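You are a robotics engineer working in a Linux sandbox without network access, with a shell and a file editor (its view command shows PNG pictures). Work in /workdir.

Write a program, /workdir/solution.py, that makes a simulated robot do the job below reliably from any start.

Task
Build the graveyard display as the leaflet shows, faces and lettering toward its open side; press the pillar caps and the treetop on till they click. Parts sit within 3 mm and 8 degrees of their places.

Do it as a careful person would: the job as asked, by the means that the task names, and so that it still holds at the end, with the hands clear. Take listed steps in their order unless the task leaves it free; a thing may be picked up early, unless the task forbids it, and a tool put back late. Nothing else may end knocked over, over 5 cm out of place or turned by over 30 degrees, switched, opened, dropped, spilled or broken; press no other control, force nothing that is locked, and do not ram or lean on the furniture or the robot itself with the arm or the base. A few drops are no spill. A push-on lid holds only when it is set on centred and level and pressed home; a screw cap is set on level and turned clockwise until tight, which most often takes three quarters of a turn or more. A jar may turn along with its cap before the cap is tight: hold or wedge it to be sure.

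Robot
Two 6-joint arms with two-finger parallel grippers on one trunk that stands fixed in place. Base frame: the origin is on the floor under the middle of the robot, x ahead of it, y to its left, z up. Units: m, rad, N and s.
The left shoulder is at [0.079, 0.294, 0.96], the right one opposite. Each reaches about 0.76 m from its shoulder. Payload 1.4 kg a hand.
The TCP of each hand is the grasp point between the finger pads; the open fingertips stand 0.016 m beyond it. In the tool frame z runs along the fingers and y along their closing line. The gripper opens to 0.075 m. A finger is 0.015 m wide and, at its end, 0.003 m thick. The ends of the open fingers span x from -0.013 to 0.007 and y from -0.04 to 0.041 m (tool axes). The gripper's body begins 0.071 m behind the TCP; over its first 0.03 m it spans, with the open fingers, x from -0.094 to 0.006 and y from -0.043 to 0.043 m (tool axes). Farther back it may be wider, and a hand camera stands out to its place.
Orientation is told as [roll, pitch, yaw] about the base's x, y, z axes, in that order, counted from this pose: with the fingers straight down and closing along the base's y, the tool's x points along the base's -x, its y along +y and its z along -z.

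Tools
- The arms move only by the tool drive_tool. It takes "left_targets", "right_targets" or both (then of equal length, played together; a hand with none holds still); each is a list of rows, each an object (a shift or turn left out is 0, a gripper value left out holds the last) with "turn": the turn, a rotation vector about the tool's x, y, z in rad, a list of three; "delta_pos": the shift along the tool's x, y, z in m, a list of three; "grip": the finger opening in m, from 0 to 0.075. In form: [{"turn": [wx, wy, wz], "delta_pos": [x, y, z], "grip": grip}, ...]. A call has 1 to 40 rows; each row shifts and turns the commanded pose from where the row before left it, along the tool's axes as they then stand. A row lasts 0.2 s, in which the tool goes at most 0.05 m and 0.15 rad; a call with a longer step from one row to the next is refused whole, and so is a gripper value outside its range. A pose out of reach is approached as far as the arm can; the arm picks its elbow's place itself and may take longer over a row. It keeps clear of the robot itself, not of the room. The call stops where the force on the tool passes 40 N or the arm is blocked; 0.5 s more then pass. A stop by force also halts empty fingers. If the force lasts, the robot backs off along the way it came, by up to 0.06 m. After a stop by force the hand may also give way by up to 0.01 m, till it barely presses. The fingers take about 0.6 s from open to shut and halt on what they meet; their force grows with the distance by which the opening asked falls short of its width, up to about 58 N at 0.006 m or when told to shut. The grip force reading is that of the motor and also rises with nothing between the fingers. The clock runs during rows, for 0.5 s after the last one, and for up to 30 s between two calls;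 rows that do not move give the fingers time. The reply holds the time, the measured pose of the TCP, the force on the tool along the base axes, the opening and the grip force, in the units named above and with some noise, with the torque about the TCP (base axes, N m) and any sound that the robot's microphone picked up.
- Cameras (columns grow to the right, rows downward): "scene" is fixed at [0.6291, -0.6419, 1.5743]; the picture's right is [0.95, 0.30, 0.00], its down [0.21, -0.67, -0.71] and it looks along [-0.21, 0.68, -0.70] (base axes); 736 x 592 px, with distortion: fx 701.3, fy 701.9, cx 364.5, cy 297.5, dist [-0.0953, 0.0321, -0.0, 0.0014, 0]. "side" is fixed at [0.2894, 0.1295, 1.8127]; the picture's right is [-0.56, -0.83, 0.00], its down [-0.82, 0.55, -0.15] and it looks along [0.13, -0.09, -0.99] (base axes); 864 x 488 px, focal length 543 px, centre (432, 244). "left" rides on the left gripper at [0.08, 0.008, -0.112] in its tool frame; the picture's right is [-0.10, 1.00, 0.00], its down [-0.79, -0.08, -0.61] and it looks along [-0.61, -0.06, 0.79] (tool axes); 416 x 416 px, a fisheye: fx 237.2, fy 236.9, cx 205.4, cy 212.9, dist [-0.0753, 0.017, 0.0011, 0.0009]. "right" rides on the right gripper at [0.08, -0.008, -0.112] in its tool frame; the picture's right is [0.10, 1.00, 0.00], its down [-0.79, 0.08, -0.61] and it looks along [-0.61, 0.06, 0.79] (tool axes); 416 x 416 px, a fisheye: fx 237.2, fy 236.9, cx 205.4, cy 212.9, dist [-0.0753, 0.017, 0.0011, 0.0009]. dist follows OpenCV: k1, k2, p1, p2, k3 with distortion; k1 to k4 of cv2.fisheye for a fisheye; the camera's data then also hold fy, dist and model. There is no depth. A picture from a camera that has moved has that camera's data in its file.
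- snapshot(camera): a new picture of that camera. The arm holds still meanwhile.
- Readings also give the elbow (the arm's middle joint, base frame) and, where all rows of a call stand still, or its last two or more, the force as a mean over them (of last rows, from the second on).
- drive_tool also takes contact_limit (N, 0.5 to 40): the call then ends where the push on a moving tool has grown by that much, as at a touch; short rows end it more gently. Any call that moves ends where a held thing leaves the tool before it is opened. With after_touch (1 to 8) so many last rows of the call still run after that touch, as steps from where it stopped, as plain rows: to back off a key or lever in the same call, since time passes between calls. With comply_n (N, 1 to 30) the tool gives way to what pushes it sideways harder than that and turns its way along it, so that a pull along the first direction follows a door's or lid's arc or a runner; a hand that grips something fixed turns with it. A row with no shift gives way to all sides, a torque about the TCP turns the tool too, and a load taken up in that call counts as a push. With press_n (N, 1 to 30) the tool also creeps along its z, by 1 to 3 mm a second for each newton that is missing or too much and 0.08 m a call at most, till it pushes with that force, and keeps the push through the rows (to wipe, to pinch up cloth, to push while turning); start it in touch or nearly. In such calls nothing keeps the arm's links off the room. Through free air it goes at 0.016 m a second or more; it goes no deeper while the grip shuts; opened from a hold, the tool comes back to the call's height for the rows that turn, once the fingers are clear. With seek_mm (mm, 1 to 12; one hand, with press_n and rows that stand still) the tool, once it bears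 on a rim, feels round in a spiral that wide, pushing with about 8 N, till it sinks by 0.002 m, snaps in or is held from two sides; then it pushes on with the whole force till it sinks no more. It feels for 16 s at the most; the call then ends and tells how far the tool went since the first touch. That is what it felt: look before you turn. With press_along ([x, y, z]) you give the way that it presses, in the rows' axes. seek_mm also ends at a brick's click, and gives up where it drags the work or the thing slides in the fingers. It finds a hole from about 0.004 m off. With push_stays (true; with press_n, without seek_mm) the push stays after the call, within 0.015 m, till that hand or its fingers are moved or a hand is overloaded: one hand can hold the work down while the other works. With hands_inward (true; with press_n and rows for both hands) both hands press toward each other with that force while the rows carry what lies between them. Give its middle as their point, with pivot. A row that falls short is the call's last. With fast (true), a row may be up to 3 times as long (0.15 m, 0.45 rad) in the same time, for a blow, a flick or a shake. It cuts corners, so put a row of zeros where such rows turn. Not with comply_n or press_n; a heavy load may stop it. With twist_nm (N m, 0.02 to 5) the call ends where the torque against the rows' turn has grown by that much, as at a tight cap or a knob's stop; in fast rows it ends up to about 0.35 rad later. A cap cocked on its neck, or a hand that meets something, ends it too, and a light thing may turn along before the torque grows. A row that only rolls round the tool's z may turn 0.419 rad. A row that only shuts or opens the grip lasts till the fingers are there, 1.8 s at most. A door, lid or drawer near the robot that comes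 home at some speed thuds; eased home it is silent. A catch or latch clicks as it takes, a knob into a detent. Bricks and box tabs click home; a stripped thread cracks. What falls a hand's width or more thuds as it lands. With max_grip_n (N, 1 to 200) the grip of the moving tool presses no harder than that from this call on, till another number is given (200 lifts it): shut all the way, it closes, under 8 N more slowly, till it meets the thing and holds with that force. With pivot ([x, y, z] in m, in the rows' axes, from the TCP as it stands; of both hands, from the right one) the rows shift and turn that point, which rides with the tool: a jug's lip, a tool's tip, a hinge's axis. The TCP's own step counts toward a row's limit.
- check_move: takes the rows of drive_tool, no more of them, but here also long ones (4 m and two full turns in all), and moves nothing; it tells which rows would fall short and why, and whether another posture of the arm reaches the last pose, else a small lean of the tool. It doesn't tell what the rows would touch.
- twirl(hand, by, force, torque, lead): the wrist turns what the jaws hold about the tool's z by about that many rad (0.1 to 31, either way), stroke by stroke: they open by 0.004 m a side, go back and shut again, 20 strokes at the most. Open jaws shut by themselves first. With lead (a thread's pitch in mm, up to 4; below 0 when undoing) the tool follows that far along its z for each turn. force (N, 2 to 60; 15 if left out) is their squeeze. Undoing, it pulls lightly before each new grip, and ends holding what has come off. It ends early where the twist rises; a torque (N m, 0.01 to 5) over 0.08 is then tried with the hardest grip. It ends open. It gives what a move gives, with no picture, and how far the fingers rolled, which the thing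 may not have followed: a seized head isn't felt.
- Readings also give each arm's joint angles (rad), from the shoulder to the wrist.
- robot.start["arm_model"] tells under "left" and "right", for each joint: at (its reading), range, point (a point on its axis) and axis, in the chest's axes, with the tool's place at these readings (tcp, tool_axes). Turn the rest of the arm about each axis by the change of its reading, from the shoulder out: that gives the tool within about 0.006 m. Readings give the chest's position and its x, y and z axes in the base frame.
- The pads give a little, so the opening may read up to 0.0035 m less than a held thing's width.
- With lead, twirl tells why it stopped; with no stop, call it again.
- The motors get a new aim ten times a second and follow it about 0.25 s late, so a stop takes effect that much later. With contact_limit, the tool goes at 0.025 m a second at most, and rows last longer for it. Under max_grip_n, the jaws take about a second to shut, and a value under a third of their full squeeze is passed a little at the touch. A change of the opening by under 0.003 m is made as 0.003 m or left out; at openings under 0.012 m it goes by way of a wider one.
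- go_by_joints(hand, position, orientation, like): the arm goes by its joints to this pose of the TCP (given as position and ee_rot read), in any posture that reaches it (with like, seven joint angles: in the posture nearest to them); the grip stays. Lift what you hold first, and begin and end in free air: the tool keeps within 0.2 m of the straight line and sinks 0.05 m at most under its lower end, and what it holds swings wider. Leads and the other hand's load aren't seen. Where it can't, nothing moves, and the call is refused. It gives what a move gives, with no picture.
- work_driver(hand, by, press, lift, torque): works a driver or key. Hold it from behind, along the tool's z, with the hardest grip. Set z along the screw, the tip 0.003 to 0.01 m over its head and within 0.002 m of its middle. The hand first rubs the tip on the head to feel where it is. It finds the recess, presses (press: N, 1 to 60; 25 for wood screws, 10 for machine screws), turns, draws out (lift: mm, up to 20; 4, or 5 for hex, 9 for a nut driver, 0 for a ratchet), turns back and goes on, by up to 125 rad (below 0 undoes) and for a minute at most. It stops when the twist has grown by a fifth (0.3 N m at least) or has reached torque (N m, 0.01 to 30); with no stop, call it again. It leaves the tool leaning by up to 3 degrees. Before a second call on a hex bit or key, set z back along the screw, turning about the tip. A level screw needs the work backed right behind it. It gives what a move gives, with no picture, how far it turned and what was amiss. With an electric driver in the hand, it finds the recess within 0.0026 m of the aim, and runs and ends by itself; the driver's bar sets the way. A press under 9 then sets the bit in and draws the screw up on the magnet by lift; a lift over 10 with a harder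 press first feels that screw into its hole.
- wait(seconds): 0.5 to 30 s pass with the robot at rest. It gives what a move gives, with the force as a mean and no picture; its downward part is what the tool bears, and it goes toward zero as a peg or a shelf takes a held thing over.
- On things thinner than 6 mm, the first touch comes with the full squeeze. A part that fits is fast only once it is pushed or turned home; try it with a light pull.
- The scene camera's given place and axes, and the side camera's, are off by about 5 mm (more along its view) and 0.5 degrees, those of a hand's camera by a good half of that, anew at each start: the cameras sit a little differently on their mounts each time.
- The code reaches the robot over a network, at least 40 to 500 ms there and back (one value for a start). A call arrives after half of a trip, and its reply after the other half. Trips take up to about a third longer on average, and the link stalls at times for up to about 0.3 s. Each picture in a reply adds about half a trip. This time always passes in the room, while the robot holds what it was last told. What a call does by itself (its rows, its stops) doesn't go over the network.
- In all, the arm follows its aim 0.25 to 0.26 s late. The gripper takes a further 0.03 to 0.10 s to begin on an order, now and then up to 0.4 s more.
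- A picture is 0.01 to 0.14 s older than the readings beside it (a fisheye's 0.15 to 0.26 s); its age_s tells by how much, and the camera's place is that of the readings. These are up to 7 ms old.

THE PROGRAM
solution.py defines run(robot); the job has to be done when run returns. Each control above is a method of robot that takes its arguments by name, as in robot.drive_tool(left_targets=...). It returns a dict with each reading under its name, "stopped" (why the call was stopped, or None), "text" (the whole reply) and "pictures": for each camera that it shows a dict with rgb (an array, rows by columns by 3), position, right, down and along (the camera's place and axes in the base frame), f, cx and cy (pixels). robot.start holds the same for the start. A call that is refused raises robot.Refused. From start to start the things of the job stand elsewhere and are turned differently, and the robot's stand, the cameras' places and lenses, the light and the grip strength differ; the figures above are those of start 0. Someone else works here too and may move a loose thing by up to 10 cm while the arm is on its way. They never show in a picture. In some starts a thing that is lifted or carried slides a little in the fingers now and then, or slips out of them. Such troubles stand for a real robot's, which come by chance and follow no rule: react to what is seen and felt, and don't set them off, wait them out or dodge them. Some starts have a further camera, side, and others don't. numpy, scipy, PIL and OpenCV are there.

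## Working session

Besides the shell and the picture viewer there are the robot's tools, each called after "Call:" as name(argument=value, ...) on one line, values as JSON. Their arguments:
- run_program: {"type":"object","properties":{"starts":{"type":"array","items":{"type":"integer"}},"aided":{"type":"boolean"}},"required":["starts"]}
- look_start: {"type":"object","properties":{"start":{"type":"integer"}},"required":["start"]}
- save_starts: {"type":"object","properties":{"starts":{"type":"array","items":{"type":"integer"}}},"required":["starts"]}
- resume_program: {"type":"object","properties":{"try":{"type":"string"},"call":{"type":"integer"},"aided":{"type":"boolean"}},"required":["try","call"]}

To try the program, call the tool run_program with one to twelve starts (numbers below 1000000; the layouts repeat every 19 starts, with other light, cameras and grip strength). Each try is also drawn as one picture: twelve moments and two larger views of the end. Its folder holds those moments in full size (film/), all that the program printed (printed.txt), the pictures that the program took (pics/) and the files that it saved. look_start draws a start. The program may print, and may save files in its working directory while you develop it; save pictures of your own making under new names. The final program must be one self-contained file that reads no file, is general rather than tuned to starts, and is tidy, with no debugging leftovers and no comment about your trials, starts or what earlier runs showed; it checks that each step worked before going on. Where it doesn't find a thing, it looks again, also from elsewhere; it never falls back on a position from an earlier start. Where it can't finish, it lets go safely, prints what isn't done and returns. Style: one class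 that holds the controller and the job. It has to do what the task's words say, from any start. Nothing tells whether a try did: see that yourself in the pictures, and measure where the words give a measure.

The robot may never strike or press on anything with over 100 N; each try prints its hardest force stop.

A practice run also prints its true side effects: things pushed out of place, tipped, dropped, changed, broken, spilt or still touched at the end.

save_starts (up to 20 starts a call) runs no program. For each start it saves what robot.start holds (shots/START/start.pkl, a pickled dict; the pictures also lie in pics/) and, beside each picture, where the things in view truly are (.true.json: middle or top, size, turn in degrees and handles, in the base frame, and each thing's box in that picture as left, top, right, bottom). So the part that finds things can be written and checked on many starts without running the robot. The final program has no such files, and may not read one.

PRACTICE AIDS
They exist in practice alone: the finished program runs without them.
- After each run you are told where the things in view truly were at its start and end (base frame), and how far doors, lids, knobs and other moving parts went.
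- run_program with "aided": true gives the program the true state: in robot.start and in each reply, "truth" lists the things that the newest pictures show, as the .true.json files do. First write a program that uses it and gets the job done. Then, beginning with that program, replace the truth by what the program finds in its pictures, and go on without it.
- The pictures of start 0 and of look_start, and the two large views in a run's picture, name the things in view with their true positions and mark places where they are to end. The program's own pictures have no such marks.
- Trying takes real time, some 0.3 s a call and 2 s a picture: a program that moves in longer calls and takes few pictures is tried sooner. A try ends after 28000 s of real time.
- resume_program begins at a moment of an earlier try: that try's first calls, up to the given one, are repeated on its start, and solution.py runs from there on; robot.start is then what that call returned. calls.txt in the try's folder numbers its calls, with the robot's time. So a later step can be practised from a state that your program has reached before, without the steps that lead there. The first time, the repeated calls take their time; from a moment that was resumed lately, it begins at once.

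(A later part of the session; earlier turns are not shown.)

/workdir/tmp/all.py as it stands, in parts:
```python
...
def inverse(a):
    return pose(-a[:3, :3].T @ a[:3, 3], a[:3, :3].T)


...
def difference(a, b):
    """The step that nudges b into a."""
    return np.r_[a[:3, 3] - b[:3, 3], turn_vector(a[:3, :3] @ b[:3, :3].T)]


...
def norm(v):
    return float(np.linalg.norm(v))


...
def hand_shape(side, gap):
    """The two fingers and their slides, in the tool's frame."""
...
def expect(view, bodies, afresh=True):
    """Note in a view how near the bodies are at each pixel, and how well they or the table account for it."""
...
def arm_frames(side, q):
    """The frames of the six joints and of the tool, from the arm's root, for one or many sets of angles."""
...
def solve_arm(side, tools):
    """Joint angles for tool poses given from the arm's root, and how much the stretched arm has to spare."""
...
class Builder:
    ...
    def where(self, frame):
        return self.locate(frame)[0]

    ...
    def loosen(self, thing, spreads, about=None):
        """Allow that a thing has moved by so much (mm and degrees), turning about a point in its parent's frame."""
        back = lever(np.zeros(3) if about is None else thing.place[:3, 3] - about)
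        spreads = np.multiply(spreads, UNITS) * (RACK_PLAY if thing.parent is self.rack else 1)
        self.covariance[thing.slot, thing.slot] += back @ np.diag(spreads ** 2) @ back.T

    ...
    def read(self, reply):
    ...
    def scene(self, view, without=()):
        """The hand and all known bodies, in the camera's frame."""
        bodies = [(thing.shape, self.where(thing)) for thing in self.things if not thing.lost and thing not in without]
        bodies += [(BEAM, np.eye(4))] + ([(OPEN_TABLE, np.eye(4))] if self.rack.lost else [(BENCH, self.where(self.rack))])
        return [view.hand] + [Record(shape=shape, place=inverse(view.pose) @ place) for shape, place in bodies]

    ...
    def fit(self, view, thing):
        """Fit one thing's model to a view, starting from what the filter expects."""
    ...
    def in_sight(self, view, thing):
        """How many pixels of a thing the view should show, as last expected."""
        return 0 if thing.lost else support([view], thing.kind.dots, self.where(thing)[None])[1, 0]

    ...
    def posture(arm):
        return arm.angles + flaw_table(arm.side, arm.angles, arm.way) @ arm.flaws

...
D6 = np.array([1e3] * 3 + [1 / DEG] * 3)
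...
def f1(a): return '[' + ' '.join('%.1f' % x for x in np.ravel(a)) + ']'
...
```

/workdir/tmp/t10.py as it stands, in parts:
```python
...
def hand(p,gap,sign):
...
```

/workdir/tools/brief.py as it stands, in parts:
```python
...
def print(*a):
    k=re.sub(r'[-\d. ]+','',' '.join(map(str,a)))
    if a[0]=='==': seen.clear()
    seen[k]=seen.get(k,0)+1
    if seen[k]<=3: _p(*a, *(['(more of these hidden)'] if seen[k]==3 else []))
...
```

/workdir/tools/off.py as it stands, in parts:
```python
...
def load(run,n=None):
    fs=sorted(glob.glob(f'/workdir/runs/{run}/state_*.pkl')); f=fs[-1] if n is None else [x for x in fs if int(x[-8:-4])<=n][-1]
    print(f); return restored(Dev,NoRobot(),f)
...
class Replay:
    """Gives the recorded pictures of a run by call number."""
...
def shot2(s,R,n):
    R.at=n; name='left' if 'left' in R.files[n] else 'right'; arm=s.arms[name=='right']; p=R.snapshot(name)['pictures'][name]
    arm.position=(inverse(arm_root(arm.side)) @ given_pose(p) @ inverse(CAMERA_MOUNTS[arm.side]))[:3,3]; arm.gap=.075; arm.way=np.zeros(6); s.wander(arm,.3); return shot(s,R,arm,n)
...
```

```bash
cd /workdir; cat > tmp/t206.py <<'E'
exec(open('/workdir/tools/off.py').read())
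np.set_printoptions(precision=3)
run='054_start200'; s=load(run,517); s.pics=False; R=Replay(run); s.note=lambda *a:None
for n in sorted(k for k in R.files if 490<=k<=700 and 'right' in R.files[k]):
    v=shot2(s,R,n); a=v.arm; v.hand.shape=hand_shape(-1,.0226)
    if s.in_sight(v if expect(v,s.scene(v,s.parts+[s.plinth])) else v,s.plinth)<3000: continue
    cov=s.covariance.copy(); s.loosen(s.plinth,(15,15,15,4,4,4)); fs=[s.fit(v,s.plinth) for _ in range(3)]; s.covariance=cov
    f=max([f for f in fs if f],key=lambda f:f.backing-f.misfit)
    cam=s.where(s.plinth)@inverse(f.place); tool=cam@inverse(a.camera.place)
    q=solve_arm(-1,inverse(a.root.place)@tool)[0]
    print(n,a.angles,'q%.2f b%.2f'%(f.misfit,f.backing),'tool',f1(difference(tool,s.where(a))*D6),'dq',f1((q-s.posture(a))*1e3))
E
python tmp/t206.py | cut -c1-200
```

```text
/workdir/runs/054_start200/state_0517.pkl
520 [0.479 0.464 1.985 0.243 1.556 0.028] q0.45 b0.36 tool [-0.3 0.0 0.1 0.3 -0.2 -0.2] dq [-1.0 -4.7 8.3 -9.1 -2.7 3.1]
525 [0.474 0.508 1.899 0.276 1.553 0.023] q0.40 b0.41 tool [-0.9 1.8 -2.2 0.4 -0.0 -0.1] dq [2.7 2.6 6.9 -12.3 -3.7 5.8]
527 [0.545 1.142 0.559 0.984 1.581 0.092] q0.35 b0.40 tool [-13.8 -9.3 -17.2 -0.7 2.4 -0.1] dq [-5.1 -72.5 203.3 -87.3 -10.2 0.3]
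534 [0.502 0.549 1.915 0.241 1.551 0.043] q0.39 b0.45 tool [0.1 -0.1 -0.1 0.3 -0.2 -0.2] dq [-1.7 -3.5 7.4 -9.8 -2.1 2.9]
538 [0.494 0.475 1.98  0.229 1.556 0.041] q0.42 b0.39 tool [-1.3 2.1 -1.6 0.2 -0.1 0.1] dq [5.3 0.6 7.5 -11.6 -1.7 3.9]
540 [0.522 0.409 2.106 0.08  1.631 0.187] q0.46 b0.37 tool [-0.6 -0.1 -1.3 0.2 0.0 -0.1] dq [-0.7 0.6 5.9 -7.8 -2.3 2.9]
551 [0.508 0.466 1.999 0.126 1.62  0.174] q0.42 b0.41 tool [-1.0 1.9 -2.3 0.4 0.1 0.0] dq [2.6 3.9 5.9 -11.9 -5.4 4.6]
553 [0.56  1.082 0.694 0.806 1.649 0.222] q0.34 b0.38 tool [-0.4 -1.8 -2.0 0.5 0.2 -0.1] dq [-5.2 -15.4 37.8 -23.8 -9.4 0.9]
556 [0.549 0.964 0.903 0.716 1.646 0.222] q0.33 b0.49 tool [15.5 10.4 24.5 2.7 -4.0 0.1] dq [0.2 -6.8 -59.2 -18.5 -5.4 1.7]
559 [0.484 0.477 2.061 0.043 1.616 0.158] q0.43 b0.43 tool [-1.6 2.6 -1.7 0.3 0.1 0.0] dq [6.0 3.3 3.1 -6.1 -2.5 7.0]
563 [0.501 0.386 2.14  0.05  1.629 0.169] q0.47 b0.41 tool [0.1 0.6 -2.1 0.4 0.1 -0.1] dq [-1.9 5.7 2.7 -9.8 -6.6 2.7]
565 [0.369 0.704 1.565 0.77  1.558 1.23 ] q0.35 b0.45 tool [-0.6 2.6 -1.7 0.6 -0.4 0.1] dq [3.6 -4.0 14.8 -20.6 -7.1 1.9]
570 [0.371 0.701 1.574 0.766 1.555 1.227] q0.34 b0.44 tool [-0.7 1.7 -3.2 0.6 -0.3 -0.1] dq [0.9 -1.6 17.9 -24.3 -8.9 2.3]
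573 [ 0.607  1.084  0.653  1.304  1.545 -1.937] q0.39 b0.34 tool [-0.0 -1.6 -2.1 0.4 0.2 -0.1] dq [-4.7 -12.1 30.9 -19.8 -6.9 -2.3]
577 [0.58  0.736 1.296 0.999 1.547 1.448] q0.31 b0.46 tool [-0.2 1.4 -1.9 0.3 -0.1 0.2] dq [1.4 1.1 6.5 -11.5 -4.3 -2.7]
580 [0.39  0.744 1.564 0.73  1.565 1.24 ] q0.35 b0.44 tool [-1.1 2.5 -0.9 0.7 -0.2 0.1] dq [2.7 -4.1 12.6 -15.7 -9.7 1.6]
584 [0.392 0.723 1.532 0.781 1.553 1.247] q0.33 b0.44 tool [-0.7 1.9 -2.9 0.5 -0.2 0.0] dq [1.8 -0.5 14.4 -20.6 -7.5 1.8]
586 [0.5   0.481 1.953 0.258 1.568 0.044] q0.46 b0.34 tool [-0.5 0.1 -1.5 0.2 -0.1 -0.2] dq [-0.3 -0.1 8.0 -11.1 -1.4 4.5]
591 [0.498 0.521 1.875 0.295 1.56  0.046] q0.39 b0.43 tool [-0.8 1.8 -2.1 0.3 -0.1 -0.1] dq [3.2 2.3 6.5 -12.1 -2.7 5.8]
593 [0.544 1.12  0.597 0.963 1.576 0.09 ] q0.35 b0.41 tool [-6.4 -5.0 -6.9 0.2 0.7 -0.1] dq [-4.8 -61.4 144.8 -73.9 -8.8 0.3]
596 [0.54  1.133 0.572 0.893 1.578 0.087] q0.41 b0.41 tool [-20.9 -10.2 -29.4 -1.6 4.5 0.5] dq [-1.7 -48.0 193.0 -62.1 -16.8 -4.4]
599 [ 0.457  0.588  1.748  0.442  1.292 -0.793] q0.46 b0.32 tool [4.1 4.9 3.1 0.3 -1.0 0.1] dq [7.7 0.1 -11.3 -8.1 4.5 5.9]
603 [ 0.43   0.536  1.789  0.472  1.291 -0.823] q0.49 b0.47 tool [-1.7 3.2 -2.1 0.1 -0.3 -0.1] dq [9.6 -2.7 14.6 -20.9 3.5 10.9]
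605 [ 0.354  0.626  1.703  0.566  1.072 -1.276] q0.49 b0.43 tool [0.7 3.0 1.1 -0.2 0.1 0.6] dq [7.0 6.8 -17.3 14.2 1.8 -3.4]
612 [0.595 0.463 2.005 0.149 1.82  0.574] q0.42 b0.40 tool [0.3 -0.7 -1.7 0.4 0.1 0.0] dq [-5.3 1.9 5.6 -10.3 -8.5 -2.3]
619 [0.568 0.495 1.943 0.154 1.814 0.551] q0.39 b0.38 tool [-0.0 0.6 -2.0 0.4 0.1 0.1] dq [-1.7 4.0 3.1 -8.7 -7.9 -0.8]
621 [0.553 1.073 0.707 0.741 1.593 0.109] q0.35 b0.35 tool [-1.5 -0.2 -2.2 0.4 0.2 0.1] dq [-1.5 -15.0 37.8 -23.8 -8.5 1.9]
624 [0.599 0.597 1.801 0.439 2.005 1.112] q0.29 b0.43 tool [0.3 -0.9 -1.7 0.5 0.2 -0.0] dq [-5.6 0.4 6.6 -10.8 -9.0 -4.2]
628 [0.65  0.556 1.826 0.476 2.007 1.182] q0.34 b0.42 tool [0.5 -1.0 -1.6 0.2 -0.0 -0.0] dq [-3.8 0.7 6.2 -10.5 -2.7 -3.2]
630 [0.491 0.441 2.026 0.158 1.539 0.006] q0.46 b0.36 tool [-1.0 1.7 -1.1 0.2 -0.0 0.2] dq [3.8 1.0 4.5 -7.4 -2.6 1.7]
635 [0.495 0.486 1.938 0.2   1.545 0.007] q0.39 b0.42 tool [-0.8 1.8 -1.8 0.3 0.1 0.1] dq [3.0 3.5 3.4 -8.0 -4.2 2.4]
637 [ 0.531  1.021  0.777  0.818  1.46  -0.17 ] q0.34 b0.38 tool [1.1 -1.5 -1.6 0.5 0.2 -0.1] dq [-6.1 -1.5 10.0 -10.2 -9.4 0.3]
640 [ 0.522  1.011  0.872  0.733  1.459 -0.168] q0.36 b0.38 tool [0.3 1.9 -1.4 0.5 0.1 0.3] dq [-0.0 3.9 -0.9 -5.9 -9.7 -0.5]
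662 [ 0.524  1.001  0.898  0.717  1.458 -0.164] q0.37 b0.40 tool [0.6 1.7 -1.3 0.5 0.1 0.2] dq [-0.7 4.2 -1.8 -6.0 -9.8 -0.1]
685 [ 0.513  0.865  1.039  0.702  1.45  -0.177] q0.35 b0.42 tool [1.0 1.8 -2.7 0.5 0.2 0.1] dq [-0.8 10.3 -7.3 -3.3 -9.5 1.1]
```

```bash
cd /workdir; cat > tmp/t207.py <<'E'
exec(open('/workdir/tools/off.py').read())
def moves(run):
    out=[]
    with open(f'{run}/moves.pkl','rb') as f:
        while True:
            try: out.append(pickle.load(f))
            except EOFError: return out
np.set_printoptions(precision=2)
for run in sorted(glob.glob('/workdir/runs/054_*')+glob.glob('/workdir/runs/047_*')+glob.glob('/workdir/runs/045_*')):
    M=[m for m in moves(run) if len(m['sent']) and m['path'][-1][2]<.62]
    for side in (1,-1):
        E=[(m,difference(arm_frames(side,m['a1'])[6],arm_frames(side,m['path'][-1])[6])*D6) for m in M if m['side']==side]
        if not E: continue
        bad=[(m,e) for m,e in E if norm(e[3:])>2]
        print(run[-12:],side,len(E),'min j3 got %.2f'%min(m['a1'][2] for m,e in E),'bad',len(bad),*[f"\n      {m['n']} {m['path'][-1][1:4]} got {m['a1'][1:4]} e {f1(e)} F {f1(m['force'])}" for m,e in bad[:4]])
E
python tmp/t207.py | cut -c1-200
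```

```text
045_start100 -1 5 min j3 got 0.44 bad 1 
      194 [1.33 0.43 0.73] got [1.35 0.44 0.73] e [-5.9 -0.3 -18.9 -0.1 2.1 -0.0] F [0.3 0.2 -0.7]
045_start101 1 5 min j3 got 0.49 bad 0
045_start101 -1 2 min j3 got 0.56 bad 0
045_start102 -1 1 min j3 got 0.49 bad 0
045_start103 1 2 min j3 got 0.61 bad 0
045_start103 -1 3 min j3 got 0.52 bad 0
045_start106 -1 1 min j3 got 0.42 bad 0
045_start108 1 5 min j3 got 0.41 bad 1 
      843 [1.32 0.37 1.86] got [1.07 0.85 1.52] e [-7.8 5.1 1.0 -6.0 -0.7 -12.0] F [0.6 -0.7 0.4]
045_start112 1 3 min j3 got 0.56 bad 0
045_start112 -1 2 min j3 got 0.35 bad 0
/045_start96 1 1 min j3 got 0.56 bad 0
/045_start97 1 3 min j3 got 0.59 bad 0
/045_start97 -1 2 min j3 got 0.57 bad 0
/045_start98 1 1 min j3 got 0.57 bad 0
047_start104 1 8 min j3 got 0.52 bad 0
047_start105 1 7 min j3 got 0.46 bad 0
047_start105 -1 1 min j3 got 0.61 bad 0
047_start113 -1 1 min j3 got 0.61 bad 0
047_start121 -1 26 min j3 got 0.26 bad 0
047_start127 1 4 min j3 got 0.42 bad 0
047_start140 -1 8 min j3 got 0.37 bad 0
047_start142 1 7 min j3 got 0.46 bad 0
047_start142 -1 6 min j3 got 0.37 bad 0
047_start159 -1 13 min j3 got 0.31 bad 0
/047_start99 1 2 min j3 got 0.44 bad 0
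054_start200 1 2 min j3 got 0.50 bad 0
054_start200 -1 9 min j3 got 0.52 bad 4 
      528 [1.21 0.34 1.13] got [1.17 0.56 1.06] e [-18.9 -11.9 -37.5 -3.1 5.2 0.1] F [-16.9 -10.6 -4.6] 
      574 [1.1  0.57 1.37] got [1.11 0.55 1.26] e [23.5 15.6 6.2 3.8 -5.5 0.1] F [-3.9 -3.5 0.1] 
      595 [1.24 0.41 1.03] got [1.11 0.59 0.87] e [10.3 5.9 26.2 2.7 -5.0 -0.2] F [-32.9 -19.8 8.6] 
      597 [1.18 0.41 1.01] got [1.15 0.52 0.98] e [-9.4 -4.2 -14.4 -1.2 2.2 0.2] F [-10.2 -6.4 -1.2]
054_start201 1 1 min j3 got 0.57 bad 0
054_start201 -1 10 min j3 got 0.41 bad 0
054_start202 -1 1 min j3 got 0.62 bad 0
054_start203 1 4 min j3 got 0.49 bad 0
054_start204 1 14 min j3 got 0.30 bad 0
054_start205 1 10 min j3 got 0.41 bad 0
054_start205 -1 2 min j3 got 0.60 bad 0
054_start206 1 2 min j3 got 0.31 bad 0
054_start206 -1 1 min j3 got 0.59 bad 0
054_start207 1 1 min j3 got 0.60 bad 0
054_start207 -1 1 min j3 got 0.60 bad 0
054_start208 -1 1 min j3 got 0.62 bad 0
054_start209 1 2 min j3 got 0.58 bad 0
```

```bash
cd /workdir; ls; wc -l src/*
```

```text
pics
runs
shots
solution.py
src
start0
tmp
tools
     6 src/_head.txt
   105 src/a_geometry.py
   121 src/b_shapes.py
   232 src/b_things.py
   283 src/c_vision.py
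   173 src/c_vision2.py
   115 src/d_arms.py
   175 src/d_grasps.py
   408 src/e_core.py
   331 src/f_find.py
   314 src/g_plan.py
   393 src/h_handle.py
   249 src/i_job.py
     4 src/z_run.py
  2909 total
```

```bash
cd /workdir; cat src/e_core.py
```

```text
# ---------------------------------------------------------------- the controller and the job

class Builder:
    """Builds the graveyard display. One filter estimates the arms' flaws and the places of all things."""

    def __init__(self, robot):
        self.robot = robot
        self.covariance = np.zeros((0, 0))
        self.frames = []
        self.seated = {}
        self.reserved = []
        self.mirages = []
        self.clicks = self.drags = 0
        self.busy = None
        self.surveyed = self.doubtful = False
        self.audited = set()
        self.chance = np.random.default_rng(0)
        self.arms = [self.add_arm("left", 1), self.add_arm("right", -1)]
        self.things = [self.add_thing(KINDS[name]) for name in ("rack", "stand", "leaflet", "plinth")]
        self.rack, self.stand, self.leaflet, self.plinth = self.things
        self.parts = [self.add_thing(seat.kind) for seat in SEATS]
        self.things += self.parts
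        self.read(robot.start)

    # ------------------------------------------------------------ estimation

    def add_state(self, covariance):
        first = len(self.covariance)
        self.covariance = block_diag(self.covariance, covariance)
        return slice(first, len(self.covariance))

    def add_frame(self, parent, place, spreads):
        frame = Record(slot=self.add_state(np.diag(np.square(spreads))), parent=parent, place=place)
        self.frames.append(frame)
        return frame

    def add_arm(self, name, side):
        start = self.robot.start
        angles = np.array(start[name + "_joint angles"])[JOINT_READINGS]
        arm = Record(slot=self.add_state(np.diag(FLAW_SPREADS ** 2)), name=name, side=side, flaws=FLAW_MEANS.copy(),
                     angles=angles, way=np.zeros(6), bias=np.zeros(3), held=None, pinch=None, parked=False,
                     lags=LAG_MEANS.copy(), doubt=np.diag(np.r_[np.zeros(6), LAG_SPREADS] ** 2), surprise=0,
                     lens=make_lens(start["pictures"][name]), table=None)
        self.rebase(arm, angles, 3)
        arm.root = self.add_frame(None, nudged(arm_root(side), np.array([0, 0, 0, 0, -0.011, 0])),
                                  [1 * MM, 1 * MM, 3 * MM, 0.007, 0.007, 0.001])
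        arm.camera = self.add_frame(arm, CAMERA_MOUNTS[side], [3.5 * MM, 3.5 * MM, 4.5 * MM, 0.005, 0.005, 0.005])
        return arm

    def add_thing(self, kind):
        thing = self.add_frame(None, np.eye(4), np.zeros(6))
        thing.kind, thing.shape, thing.lost, thing.faced, thing.fast = kind, kind.shape, True, False, False
        thing.failures, thing.setbacks, thing.searches, thing.signs = 0, 0, 0, np.zeros(len(FACE_SPINS))
        return thing

    def locate(self, frame):
        """The pose of a frame (of an arm: its tool) in the room, and how it depends on the filter's state."""
        if frame is None:
            return np.eye(4), np.zeros((6, len(self.covariance)))
        if hasattr(frame, "angles"):
            table = flaw_table(frame.side, frame.angles, frame.way)
            joints = arm_frames(frame.side, frame.angles + table @ frame.flaws)
            parent, local, own = frame.root, joints[6], arm_jacobian(frame.side, joints) @ table
        else:
            parent, local, own = frame.parent, frame.place, np.eye(6)
        base, jacobian = self.locate(parent)
        place = base @ local
        jacobian = lever(place[:3, 3] - base[:3, 3]) @ jacobian
        jacobian[:, frame.slot] = both(base[:3, :3]) @ own
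        return place, jacobian

    def where(self, frame):
        return self.locate(frame)[0]

    def relate(self, origin, frame):
        """Like locate, but as seen from another frame."""
        base, base_jacobian = self.locate(origin)
        place, jacobian = self.locate(frame)
        return (inverse(base) @ place,
                both(base[:3, :3].T) @ (jacobian - lever(place[:3, 3] - base[:3, 3]) @ base_jacobian))

    def attach(self, thing, parent):
        thing.place, jacobian = self.relate(parent, thing)
        thing.parent = parent
        self.covariance[thing.slot] = jacobian @ self.covariance
        self.covariance[:, thing.slot] = self.covariance @ jacobian.T

    def loosen(self, thing, spreads, about=None):
        """Allow that a thing has moved by so much (mm and degrees), turning about a point in its parent's frame."""
        back = lever(np.zeros(3) if about is None else thing.place[:3, 3] - about)
        spreads = np.multiply(spreads, UNITS) * (RACK_PLAY if thing.parent is self.rack else 1)
        self.covariance[thing.slot, thing.slot] += back @ np.diag(spreads ** 2) @ back.T

    def reset(self, thing, parent, place, spreads, about=None):
        thing.parent, thing.place, thing.lost = parent, place, False
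        self.covariance[thing.slot] = self.covariance[:, thing.slot] = 0
        self.loosen(thing, spreads, about)

    def fuse(self, sightings):
        """Take in sightings: each gives evidence on the pose of a frame as seen from its origin."""
        information = block_diag(*[s.information for s in sightings])
        total = np.zeros(len(self.covariance))
        for _ in range(3):
            relations = [self.relate(s.origin, s.frame) for s in sightings]
            jacobian = np.vstack([r[1] for r in relations])
            pull = np.concatenate([s.pull + s.information @ difference(s.place, r[0])
                                   for s, r in zip(sightings, relations)])
            shared = self.covariance @ jacobian.T
            gain = shared @ np.linalg.inv(np.eye(len(pull)) + information @ jacobian @ shared)
            step = gain @ (pull + information @ jacobian @ total) - total
            total += step
            for arm in self.arms:
                arm.flaws += step[arm.slot]
            for frame in self.frames:
                frame.place = nudged(frame.place, step[frame.slot])
            if np.abs(step).max() < 0.003:
                break
        self.covariance -= gain @ information @ shared.T
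        self.covariance = (self.covariance + self.covariance.T) / 2

    # ------------------------------------------------------------ readings and motion

    def read(self, reply):
        self.clicks += "snap" in reply.get("text", "")
        for arm in self.arms:
            name = arm.name + "_"
            angles = np.array(reply[name + "joint angles"])[JOINT_READINGS]
            arm.position = np.array(reply[name + "position"]) - arm_root(arm.side)[:3, 3]
            frames = arm_frames(arm.side, angles)
            slope = arm_jacobian(arm.side, frames)[:3]
            angles = angles + slope.T @ np.linalg.solve(slope @ slope.T + 0.01 * np.eye(3),
                                                        arm.position - arm.bias - frames[6, :3, 3])
            change = angles - arm.angles
            if np.abs(change).max() > 0.003 or norm(slope @ change) > 0.4 * MM:
                arm.way = np.clip(arm.way + change / JOINT_PLAY * (np.abs(change) > 0.001), -1, 1)
                arm.angles = angles
                self.wander(arm, np.exp(-norm(change) / 0.6))
            arm.gap = reply[name + "finger_gap"]
            arm.squeeze = reply[name + "grip_force"]
            arm.force = np.array(reply.get(name + "mean force") or reply[name + "ft_force"])

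    def wander(self, arm, kept):
        own = slice(arm.slot.start, arm.slot.start + 6)
        arm.flaws[:6] *= kept
        self.covariance[own] *= kept
        self.covariance[:, own] *= kept
        self.covariance[own, own] += np.diag((1 - kept * kept) * FLAW_SPREADS[:6] ** 2)

    def readings_for(self, arm, tool):
        """The joint readings at which the tool truly has this pose, coming from where it is."""
        q = solve_arm(arm.side, inverse(arm.root.place) @ tool)[0]
        way = np.clip(arm.way + (q - self.posture(arm)) / 0.002, -1, 1)
        return q - flaw_table(arm.side, q - arm.flaws[6:12], way) @ arm.flaws

    @staticmethod
    def rebase(arm, command, doubt):
        """Take it that the robot holds this command, give or take so many times its usual noise."""
        arm.command, arm.aim = command, arm_frames(arm.side, command)[6]
        back = lever(-arm.aim[:3, 3])
        arm.doubt[:6] = arm.doubt[:, :6] = 0
        arm.doubt[:6, :6] = doubt ** 2 * back @ AIM_NOISE @ back.T

    def send(self, arm, commands, grip=None, **options):
        """Drive through commanded joint angles, one row each, setting the fingers halfway. Rows count to four decimals only."""
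        rows, aim = [], arm.aim
        for q in commands:
            step = inverse(aim) @ arm_frames(arm.side, q)[6]
            shift, spin = step[:3, 3].round(4), turn_vector(step[:3, :3]).round(4)
            rows.append({"delta_pos": shift.tolist(), "turn": spin.tolist()})
            aim = aim @ pose(shift, turn(spin))
        if grip is not None:
            rows[len(rows) // 2]["grip"] = float(grip)
        reply = self.robot.drive_tool(**{arm.name + "_targets": rows}, **options)
        arm.command, arm.aim = commands[-1], aim
        self.read(reply)
        self.note("reply", reply)
        reply["cut short"] = bool(reply["stopped"]) or "out of reach" in reply["text"]
        if reply["cut short"]:
            self.rebase(arm, arm.angles + arm.way * JOINT_LAG * (not reply["stopped"]), 12)
        if arm.held and "left the tool" in reply["text"]:
            self.read(self.robot.wait(seconds=1))
            if arm.gap < 1.2 * MM:
                self.drop(arm)
        return reply

    def drop(self, arm):
        thing, arm.held = arm.held, None
        self.attach(thing, None)
        self.lose(thing)
        raise RuntimeError(f"the {thing.kind.name} has slipped out of the fingers")

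    def follow(self, arm, path, rest=0, free=True, **options):
        """Move along joint readings, one row each, leading each joint by its friction."""
        commands, way, reached = [], np.zeros(6), [arm.angles]
        for i, q in enumerate(path):
            ahead = path[min(i + 2, len(path) - 1)] - reached[-1]
            way = np.where(np.abs(ahead) > 0.0015, np.sign(ahead), way)
            reached.append(np.where(way * (q - reached[-1]) > 0, q, reached[-1]))
            commands.append(q + lag_table(arm.side, q, way) @ arm.lags)
        commands = self.paced(arm, commands) + commands[-1:] * rest
        for first in range(0, len(commands), 40):
            if self.send(arm, commands[first:first + 40], **options)["cut short"]:
                return
        if free and len(path) + rest > 3:
            self.learn_lags(arm, way, way * (reached[-1] - reached[-8:][0]) > 0.004)

    def learn_lags(self, arm, way, sliding):
        """From where a free move ends, correct the joints' lags and the pose that the robot is taken to aim at."""
        frames = arm_frames(arm.side, arm.angles)
        slope, table = arm_jacobian(arm.side, frames), lag_table(arm.side, arm.angles, way)
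        effect = np.hstack([-lever(frames[6, :3, 3]), slope @ table])
        error = difference(arm.aim, frames[6]) - slope @ table @ arm.lags
        noise = slope @ np.diag((np.where(sliding, 0.15, 0.7) * JOINT_LAG + 0.001) ** 2) @ slope.T + AIM_NOISE
        surprise = error @ np.linalg.solve(effect @ arm.doubt @ effect.T + noise, error)
        if min(surprise, arm.surprise) > 20:
            self.rebase(arm, arm.command, 12)
        spread = effect @ arm.doubt @ effect.T + noise
        gain = arm.doubt @ effect.T @ np.linalg.inv(spread) * min(1.0, 12 / (error @ np.linalg.solve(spread, error)))
        step = gain @ error
        self.note("lag", error, surprise, arm)
        arm.aim, arm.lags = pose(step[:3], turn(step[3:6])) @ arm.aim, arm.lags + step[6:]
        arm.command, arm.surprise = solve_arm(arm.side, arm.aim)[0], surprise
        arm.doubt -= gain @ effect @ arm.doubt
        arm.doubt[:6, :6] += 0.002 * AIM_NOISE

    @staticmethod
    def paced(arm, commands):
        """The commands, with others put in where a step is too long for a row."""
        out = [arm.command]
        for q in commands:
            start = out[-1]
            for count in range(1, 99):
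                between = np.linspace(start, q, count + 1)
                poses = [arm_frames(arm.side, b)[6] for b in between]
                steps = np.array([difference(a, b) for a, b in zip(poses, poses[1:])])
                if np.linalg.norm(steps[:, :3], axis=1).max() < 0.045 and np.linalg.norm(steps[:, 3:], axis=1).max() < 0.14:
                    break
            out += list(between[1:])
        return out[1:]

    def glide(self, arm, tool, rows=4, rest=0, **options):
        """Move the tool to a pose in a straight line, easing in."""
        start = self.where(arm)
        step = difference(tool, start)
        shares = np.sin(np.linspace(0, np.pi / 2, rows + 1)[1:])
        self.follow(arm, [self.readings_for(arm, nudged(start, k * step)) for k in shares], rest, **options)

    def land(self, arm, tool, point, lift, rest=1):
        """Come down on a pose from a little off it, turning about a point on the way.

        Every joint then moves enough, to the very end, for its friction to act alike each time."""
        goal = solve_arm(arm.side, inverse(arm.root.place) @ tool)[0]
        axes = joint_axes(arm.side, arm.root.place @ arm_frames(arm.side, goal))[3:]
        ways = np.array([[shifted(turned_about(tool, point, share * 1.8 * DEG * np.dot(signs, axes)), share * lift)
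                          for signs in product((-1, 1), repeat=3)] for share in (1, 1 / 3)])
        postures, strain = self.strain(arm, ways)
        late = 3 * (postures[1] - goal)
        moving = np.minimum(np.minimum(np.abs(late), (postures[0] - goal) * np.sign(late)) / JOINT_LAG, 3)
        if self.where(arm)[2, 3] < tool[2, 3] + 3 * MM:
            self.glide(arm, shifted(self.where(arm), 0.7 * lift), 2, free=False)
        self.glide(arm, ways[0, np.argmax(moving.min(1) + moving[:, 1:4].min(1) - 0.3 * np.minimum(strain[0], 50))], 3, free=False)
        self.glide(arm, tool, 8, rest, free=False)

    def press(self, arm, angles, force, point):
        """Command what makes the joints' springs push with this force at a point of the tool."""
        frames = arm.root.place @ arm_frames(arm.side, self.posture(arm))
        torques = (lever(point - frames[6, :3, 3]) @ arm_jacobian(arm.side, frames))[:3].T @ force
        goal = angles + torques / JOINT_STIFFNESS
        return self.send(arm, self.paced(arm, np.linspace(arm.command, goal, 4)[1:]) + [goal] * 2)

    def set_grip(self, arm, gap, **options):
        return self.send(arm, [arm.command], grip=gap, **options)

    # ------------------------------------------------------------ seeing

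    def snapshot(self, arm):
        picture = self.robot.snapshot(camera=arm.name)["pictures"][arm.name]
        tool = inverse(arm_root(arm.side)) @ given_pose(picture) @ inverse(CAMERA_MOUNTS[arm.side])
        arm.angles, arm.bias = solve_arm(arm.side, tool)[0], arm.position - tool[:3, 3]
        view = self.blank_view(arm, self.where(arm.camera), arm.gap + 1.2 * MM * bool(arm.held))
        view.image = picture["rgb"].astype(np.float32)
        if arm.table is None:
            arm.table = table_tone(view.image, view.usable)
        view.table, view.traits = arm.table, traits_of(view.image, arm.table)
        view.bare = likeness(view.traits, 0).astype(np.float32)
        return view

    @staticmethod
    def blank_view(arm, camera, gap):
        lens, tool = arm.lens, inverse(arm.camera.place)
        palm = draw(lens, [Record(shape=PALM, place=tool)], (0, 0, lens.width, lens.height), False)[1][0]
        return Record(arm=arm, lens=lens, pose=camera, hand=Record(shape=hand_shape(arm.side, gap), place=tool, prior=None),
                      usable=lens.usable & (cv2.dilate((palm > 0).astype(np.uint8), np.ones((15, 15))) == 0))

    def scene(self, view, without=()):
        """The hand and all known bodies, in the camera's frame."""
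        bodies = [(thing.shape, self.where(thing)) for thing in self.things if not thing.lost and thing not in without]
        bodies += [(BEAM, np.eye(4))] + ([(OPEN_TABLE, np.eye(4))] if self.rack.lost else [(BENCH, self.where(self.rack))])
        return [view.hand] + [Record(shape=shape, place=inverse(view.pose) @ place) for shape, place in bodies]

    def study_hand(self, view):
        """Find how the camera sits on the hand from the fingers in its picture."""
        arm, place = view.arm, view.hand.place
        hand = Record(shape=view.hand.shape, place=place, prior=(place, np.diag(np.array([0.004] * 3 + [0.005] * 3) ** -2)),
                      roughness=lambda _: np.diag(np.array([0.5 * MM] * 3 + [0.003] * 3) ** 2))
        match(view, [hand], (40, 150, 390, 370), [5, 5, 4, 3, 2, 2, 1, 1, 0, 0, 0])
        self.fuse([sighting(arm.camera, arm, **vars(hand.evidence))])
        view.hand.place = inverse(arm.camera.place)

    def fit(self, view, thing):
        """Fit one thing's model to a view, starting from what the filter expects."""
        arm, lens = view.arm, view.lens
        expected, jacobian = self.relate(arm.camera, thing)
        spread = jacobian @ self.covariance @ jacobian.T + np.diag(np.array([0.3 * MM] * 3 + [0.003] * 3) ** 2)
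        values, vectors = np.linalg.eigh(spread)
        steps, place = (vectors * np.sqrt(values)).T, expected
        doubt = max(np.abs(to_pixels(lens, apply(nudged(place, step), thing.shape.frame))
                           - to_pixels(lens, apply(place, thing.shape.frame))).mean() for step in steps)
        if doubt > 3.5:
            steps = steps @ (both(view.pose[:3, :3]) @ lever(place[:3, :3] @ thing.shape.middle)).T
            place = inverse(view.pose) @ climb([view], thing.kind.dots, (view.pose @ place)[None], steps, self.chance, 90)[0]
            doubt = 2 + 0.05 * doubt
        box = pixel_box(lens, apply(place, thing.shape.frame), 8 + 4 * doubt)
        if box is None:
            return None
        own, scenery = list(thing.shape.solids), []
        for other in self.things:
            if other.parent is thing and not other.lost:
                own += moved(other.shape.solids, other.place)
            elif other is not thing and not other.lost:
                seen = inverse(view.pose) @ self.where(other)
                if pixel_box(lens, apply(seen, other.shape.frame), 0, box):
                    scenery += moved(other.shape.solids, seen)
        body = Record(shape=model(own), place=place, prior=(expected, np.linalg.inv(2 * spread)),
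                      roughness=lambda place: model_spread(thing, place))
        bodies = [body, view.hand] + ([Record(shape=model(scenery), place=np.eye(4), prior=None)] if scenery else [])
        copy = match(view, bodies, box, [level for level in (6, 4, 4, 3, 2, 2, 1.5) if level < 2.5 * doubt] + [1, 0.5, 0, 0])
        mine = (copy.spread.get(1, 0) > 0.3) & view.usable[box[1]:box[3], box[0]:box[2]]
        if mine.sum() < 30:
            return None
        found = sighting(arm.camera, thing, **vars(body.evidence))
        gain, covered, _ = support([view], thing.kind.dots, (view.pose @ body.place)[None])[:, 0]
        step = difference(body.place, expected)
        found.copy, found.backing = copy, 1.0 if thing is arm.held else gain / (covered + 1)
        found.misfit = float(np.mean(np.log1p(copy.misfit[mine] / 6)))
        found.surprise = float(np.sqrt(step @ np.linalg.solve(spread, step)))
        return found

    def track(self, view, thing, slack, about=None):
        """Update a thing's pose from a view, allowing for a move by the slack if need be. Tells whether it is there."""
        view.pose = self.where(view.arm.camera)
        expect(view, self.scene(view, [thing] if thing in self.parts and thing.parent is None else self.parts + [thing]))
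        found = self.fit(view, thing)
        amiss = found and (found.misfit > 0.8 or found.surprise > 4.5 or found.backing < -0.1)
        if amiss or found and thing in self.parts and found.backing < 0.25 * thing.kind.vivid:
            first, known = found, self.covariance.copy()
            self.loosen(thing, slack, about)
            found = self.fit(view, thing)
            if not amiss and not (found and found.backing > first.backing + 0.15):
                found, self.covariance = first, known
        self.note("track", view, thing, found)
        if found and found.misfit < 0.9 and found.backing > -0.1:
            self.fuse([found])
            view.pose = self.where(view.arm.camera)
            return True
        return False

    def in_sight(self, view, thing):
        """How many pixels of a thing the view should show, as last expected."""
        return 0 if thing.lost else support([view], thing.kind.dots, self.where(thing)[None])[1, 0]

    def in_plain_sight(self, view, thing):
        """Whether the view should show a fair part of a thing, not hidden by other parts."""
        expect(view, self.scene(view, [thing]))
        shown = self.in_sight(view, thing)
        expect(view, self.scene(view, self.parts))
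        return shown > max(150, 0.6 * self.in_sight(view, thing))

    def screened(self, view, thing):
        """Whether other things hide most of what the hand leaves to be seen of a thing."""
        expect(view, [view.hand])
        unhindered = self.in_sight(view, thing)
        expect(view, self.scene(view, [thing]))
        return self.in_sight(view, thing) < 0.4 * unhindered

    def notice_gaps(self, view):
        """Count loose parts as lost, and the display as in doubt, if the view shows the bare ground in their places."""
        expect(view, self.scene(view, self.parts))
        for thing in self.parts:
            if not thing.lost and not thing.fast and thing.parent not in self.arms:
                gain, covered, _ = support([view], thing.kind.dots, self.where(thing)[None])[:, 0]
                if gain < -0.62 * covered - 15 and self.in_plain_sight(view, thing):
                    self.note("gap", thing, gain, covered)
                    if thing in self.seated.values():
                        self.doubtful = True
                    else:
                        self.lose(thing)

    def lose(self, thing):
        thing.lost, thing.faced, thing.fast, thing.searches, thing.signs = True, False, False, 0, np.zeros(len(FACE_SPINS))
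        self.unseat(thing)

    def unseat(self, thing):
        self.seated = {name: other for name, other in self.seated.items() if other is not thing}

    def note(self, *what):
        pass
```

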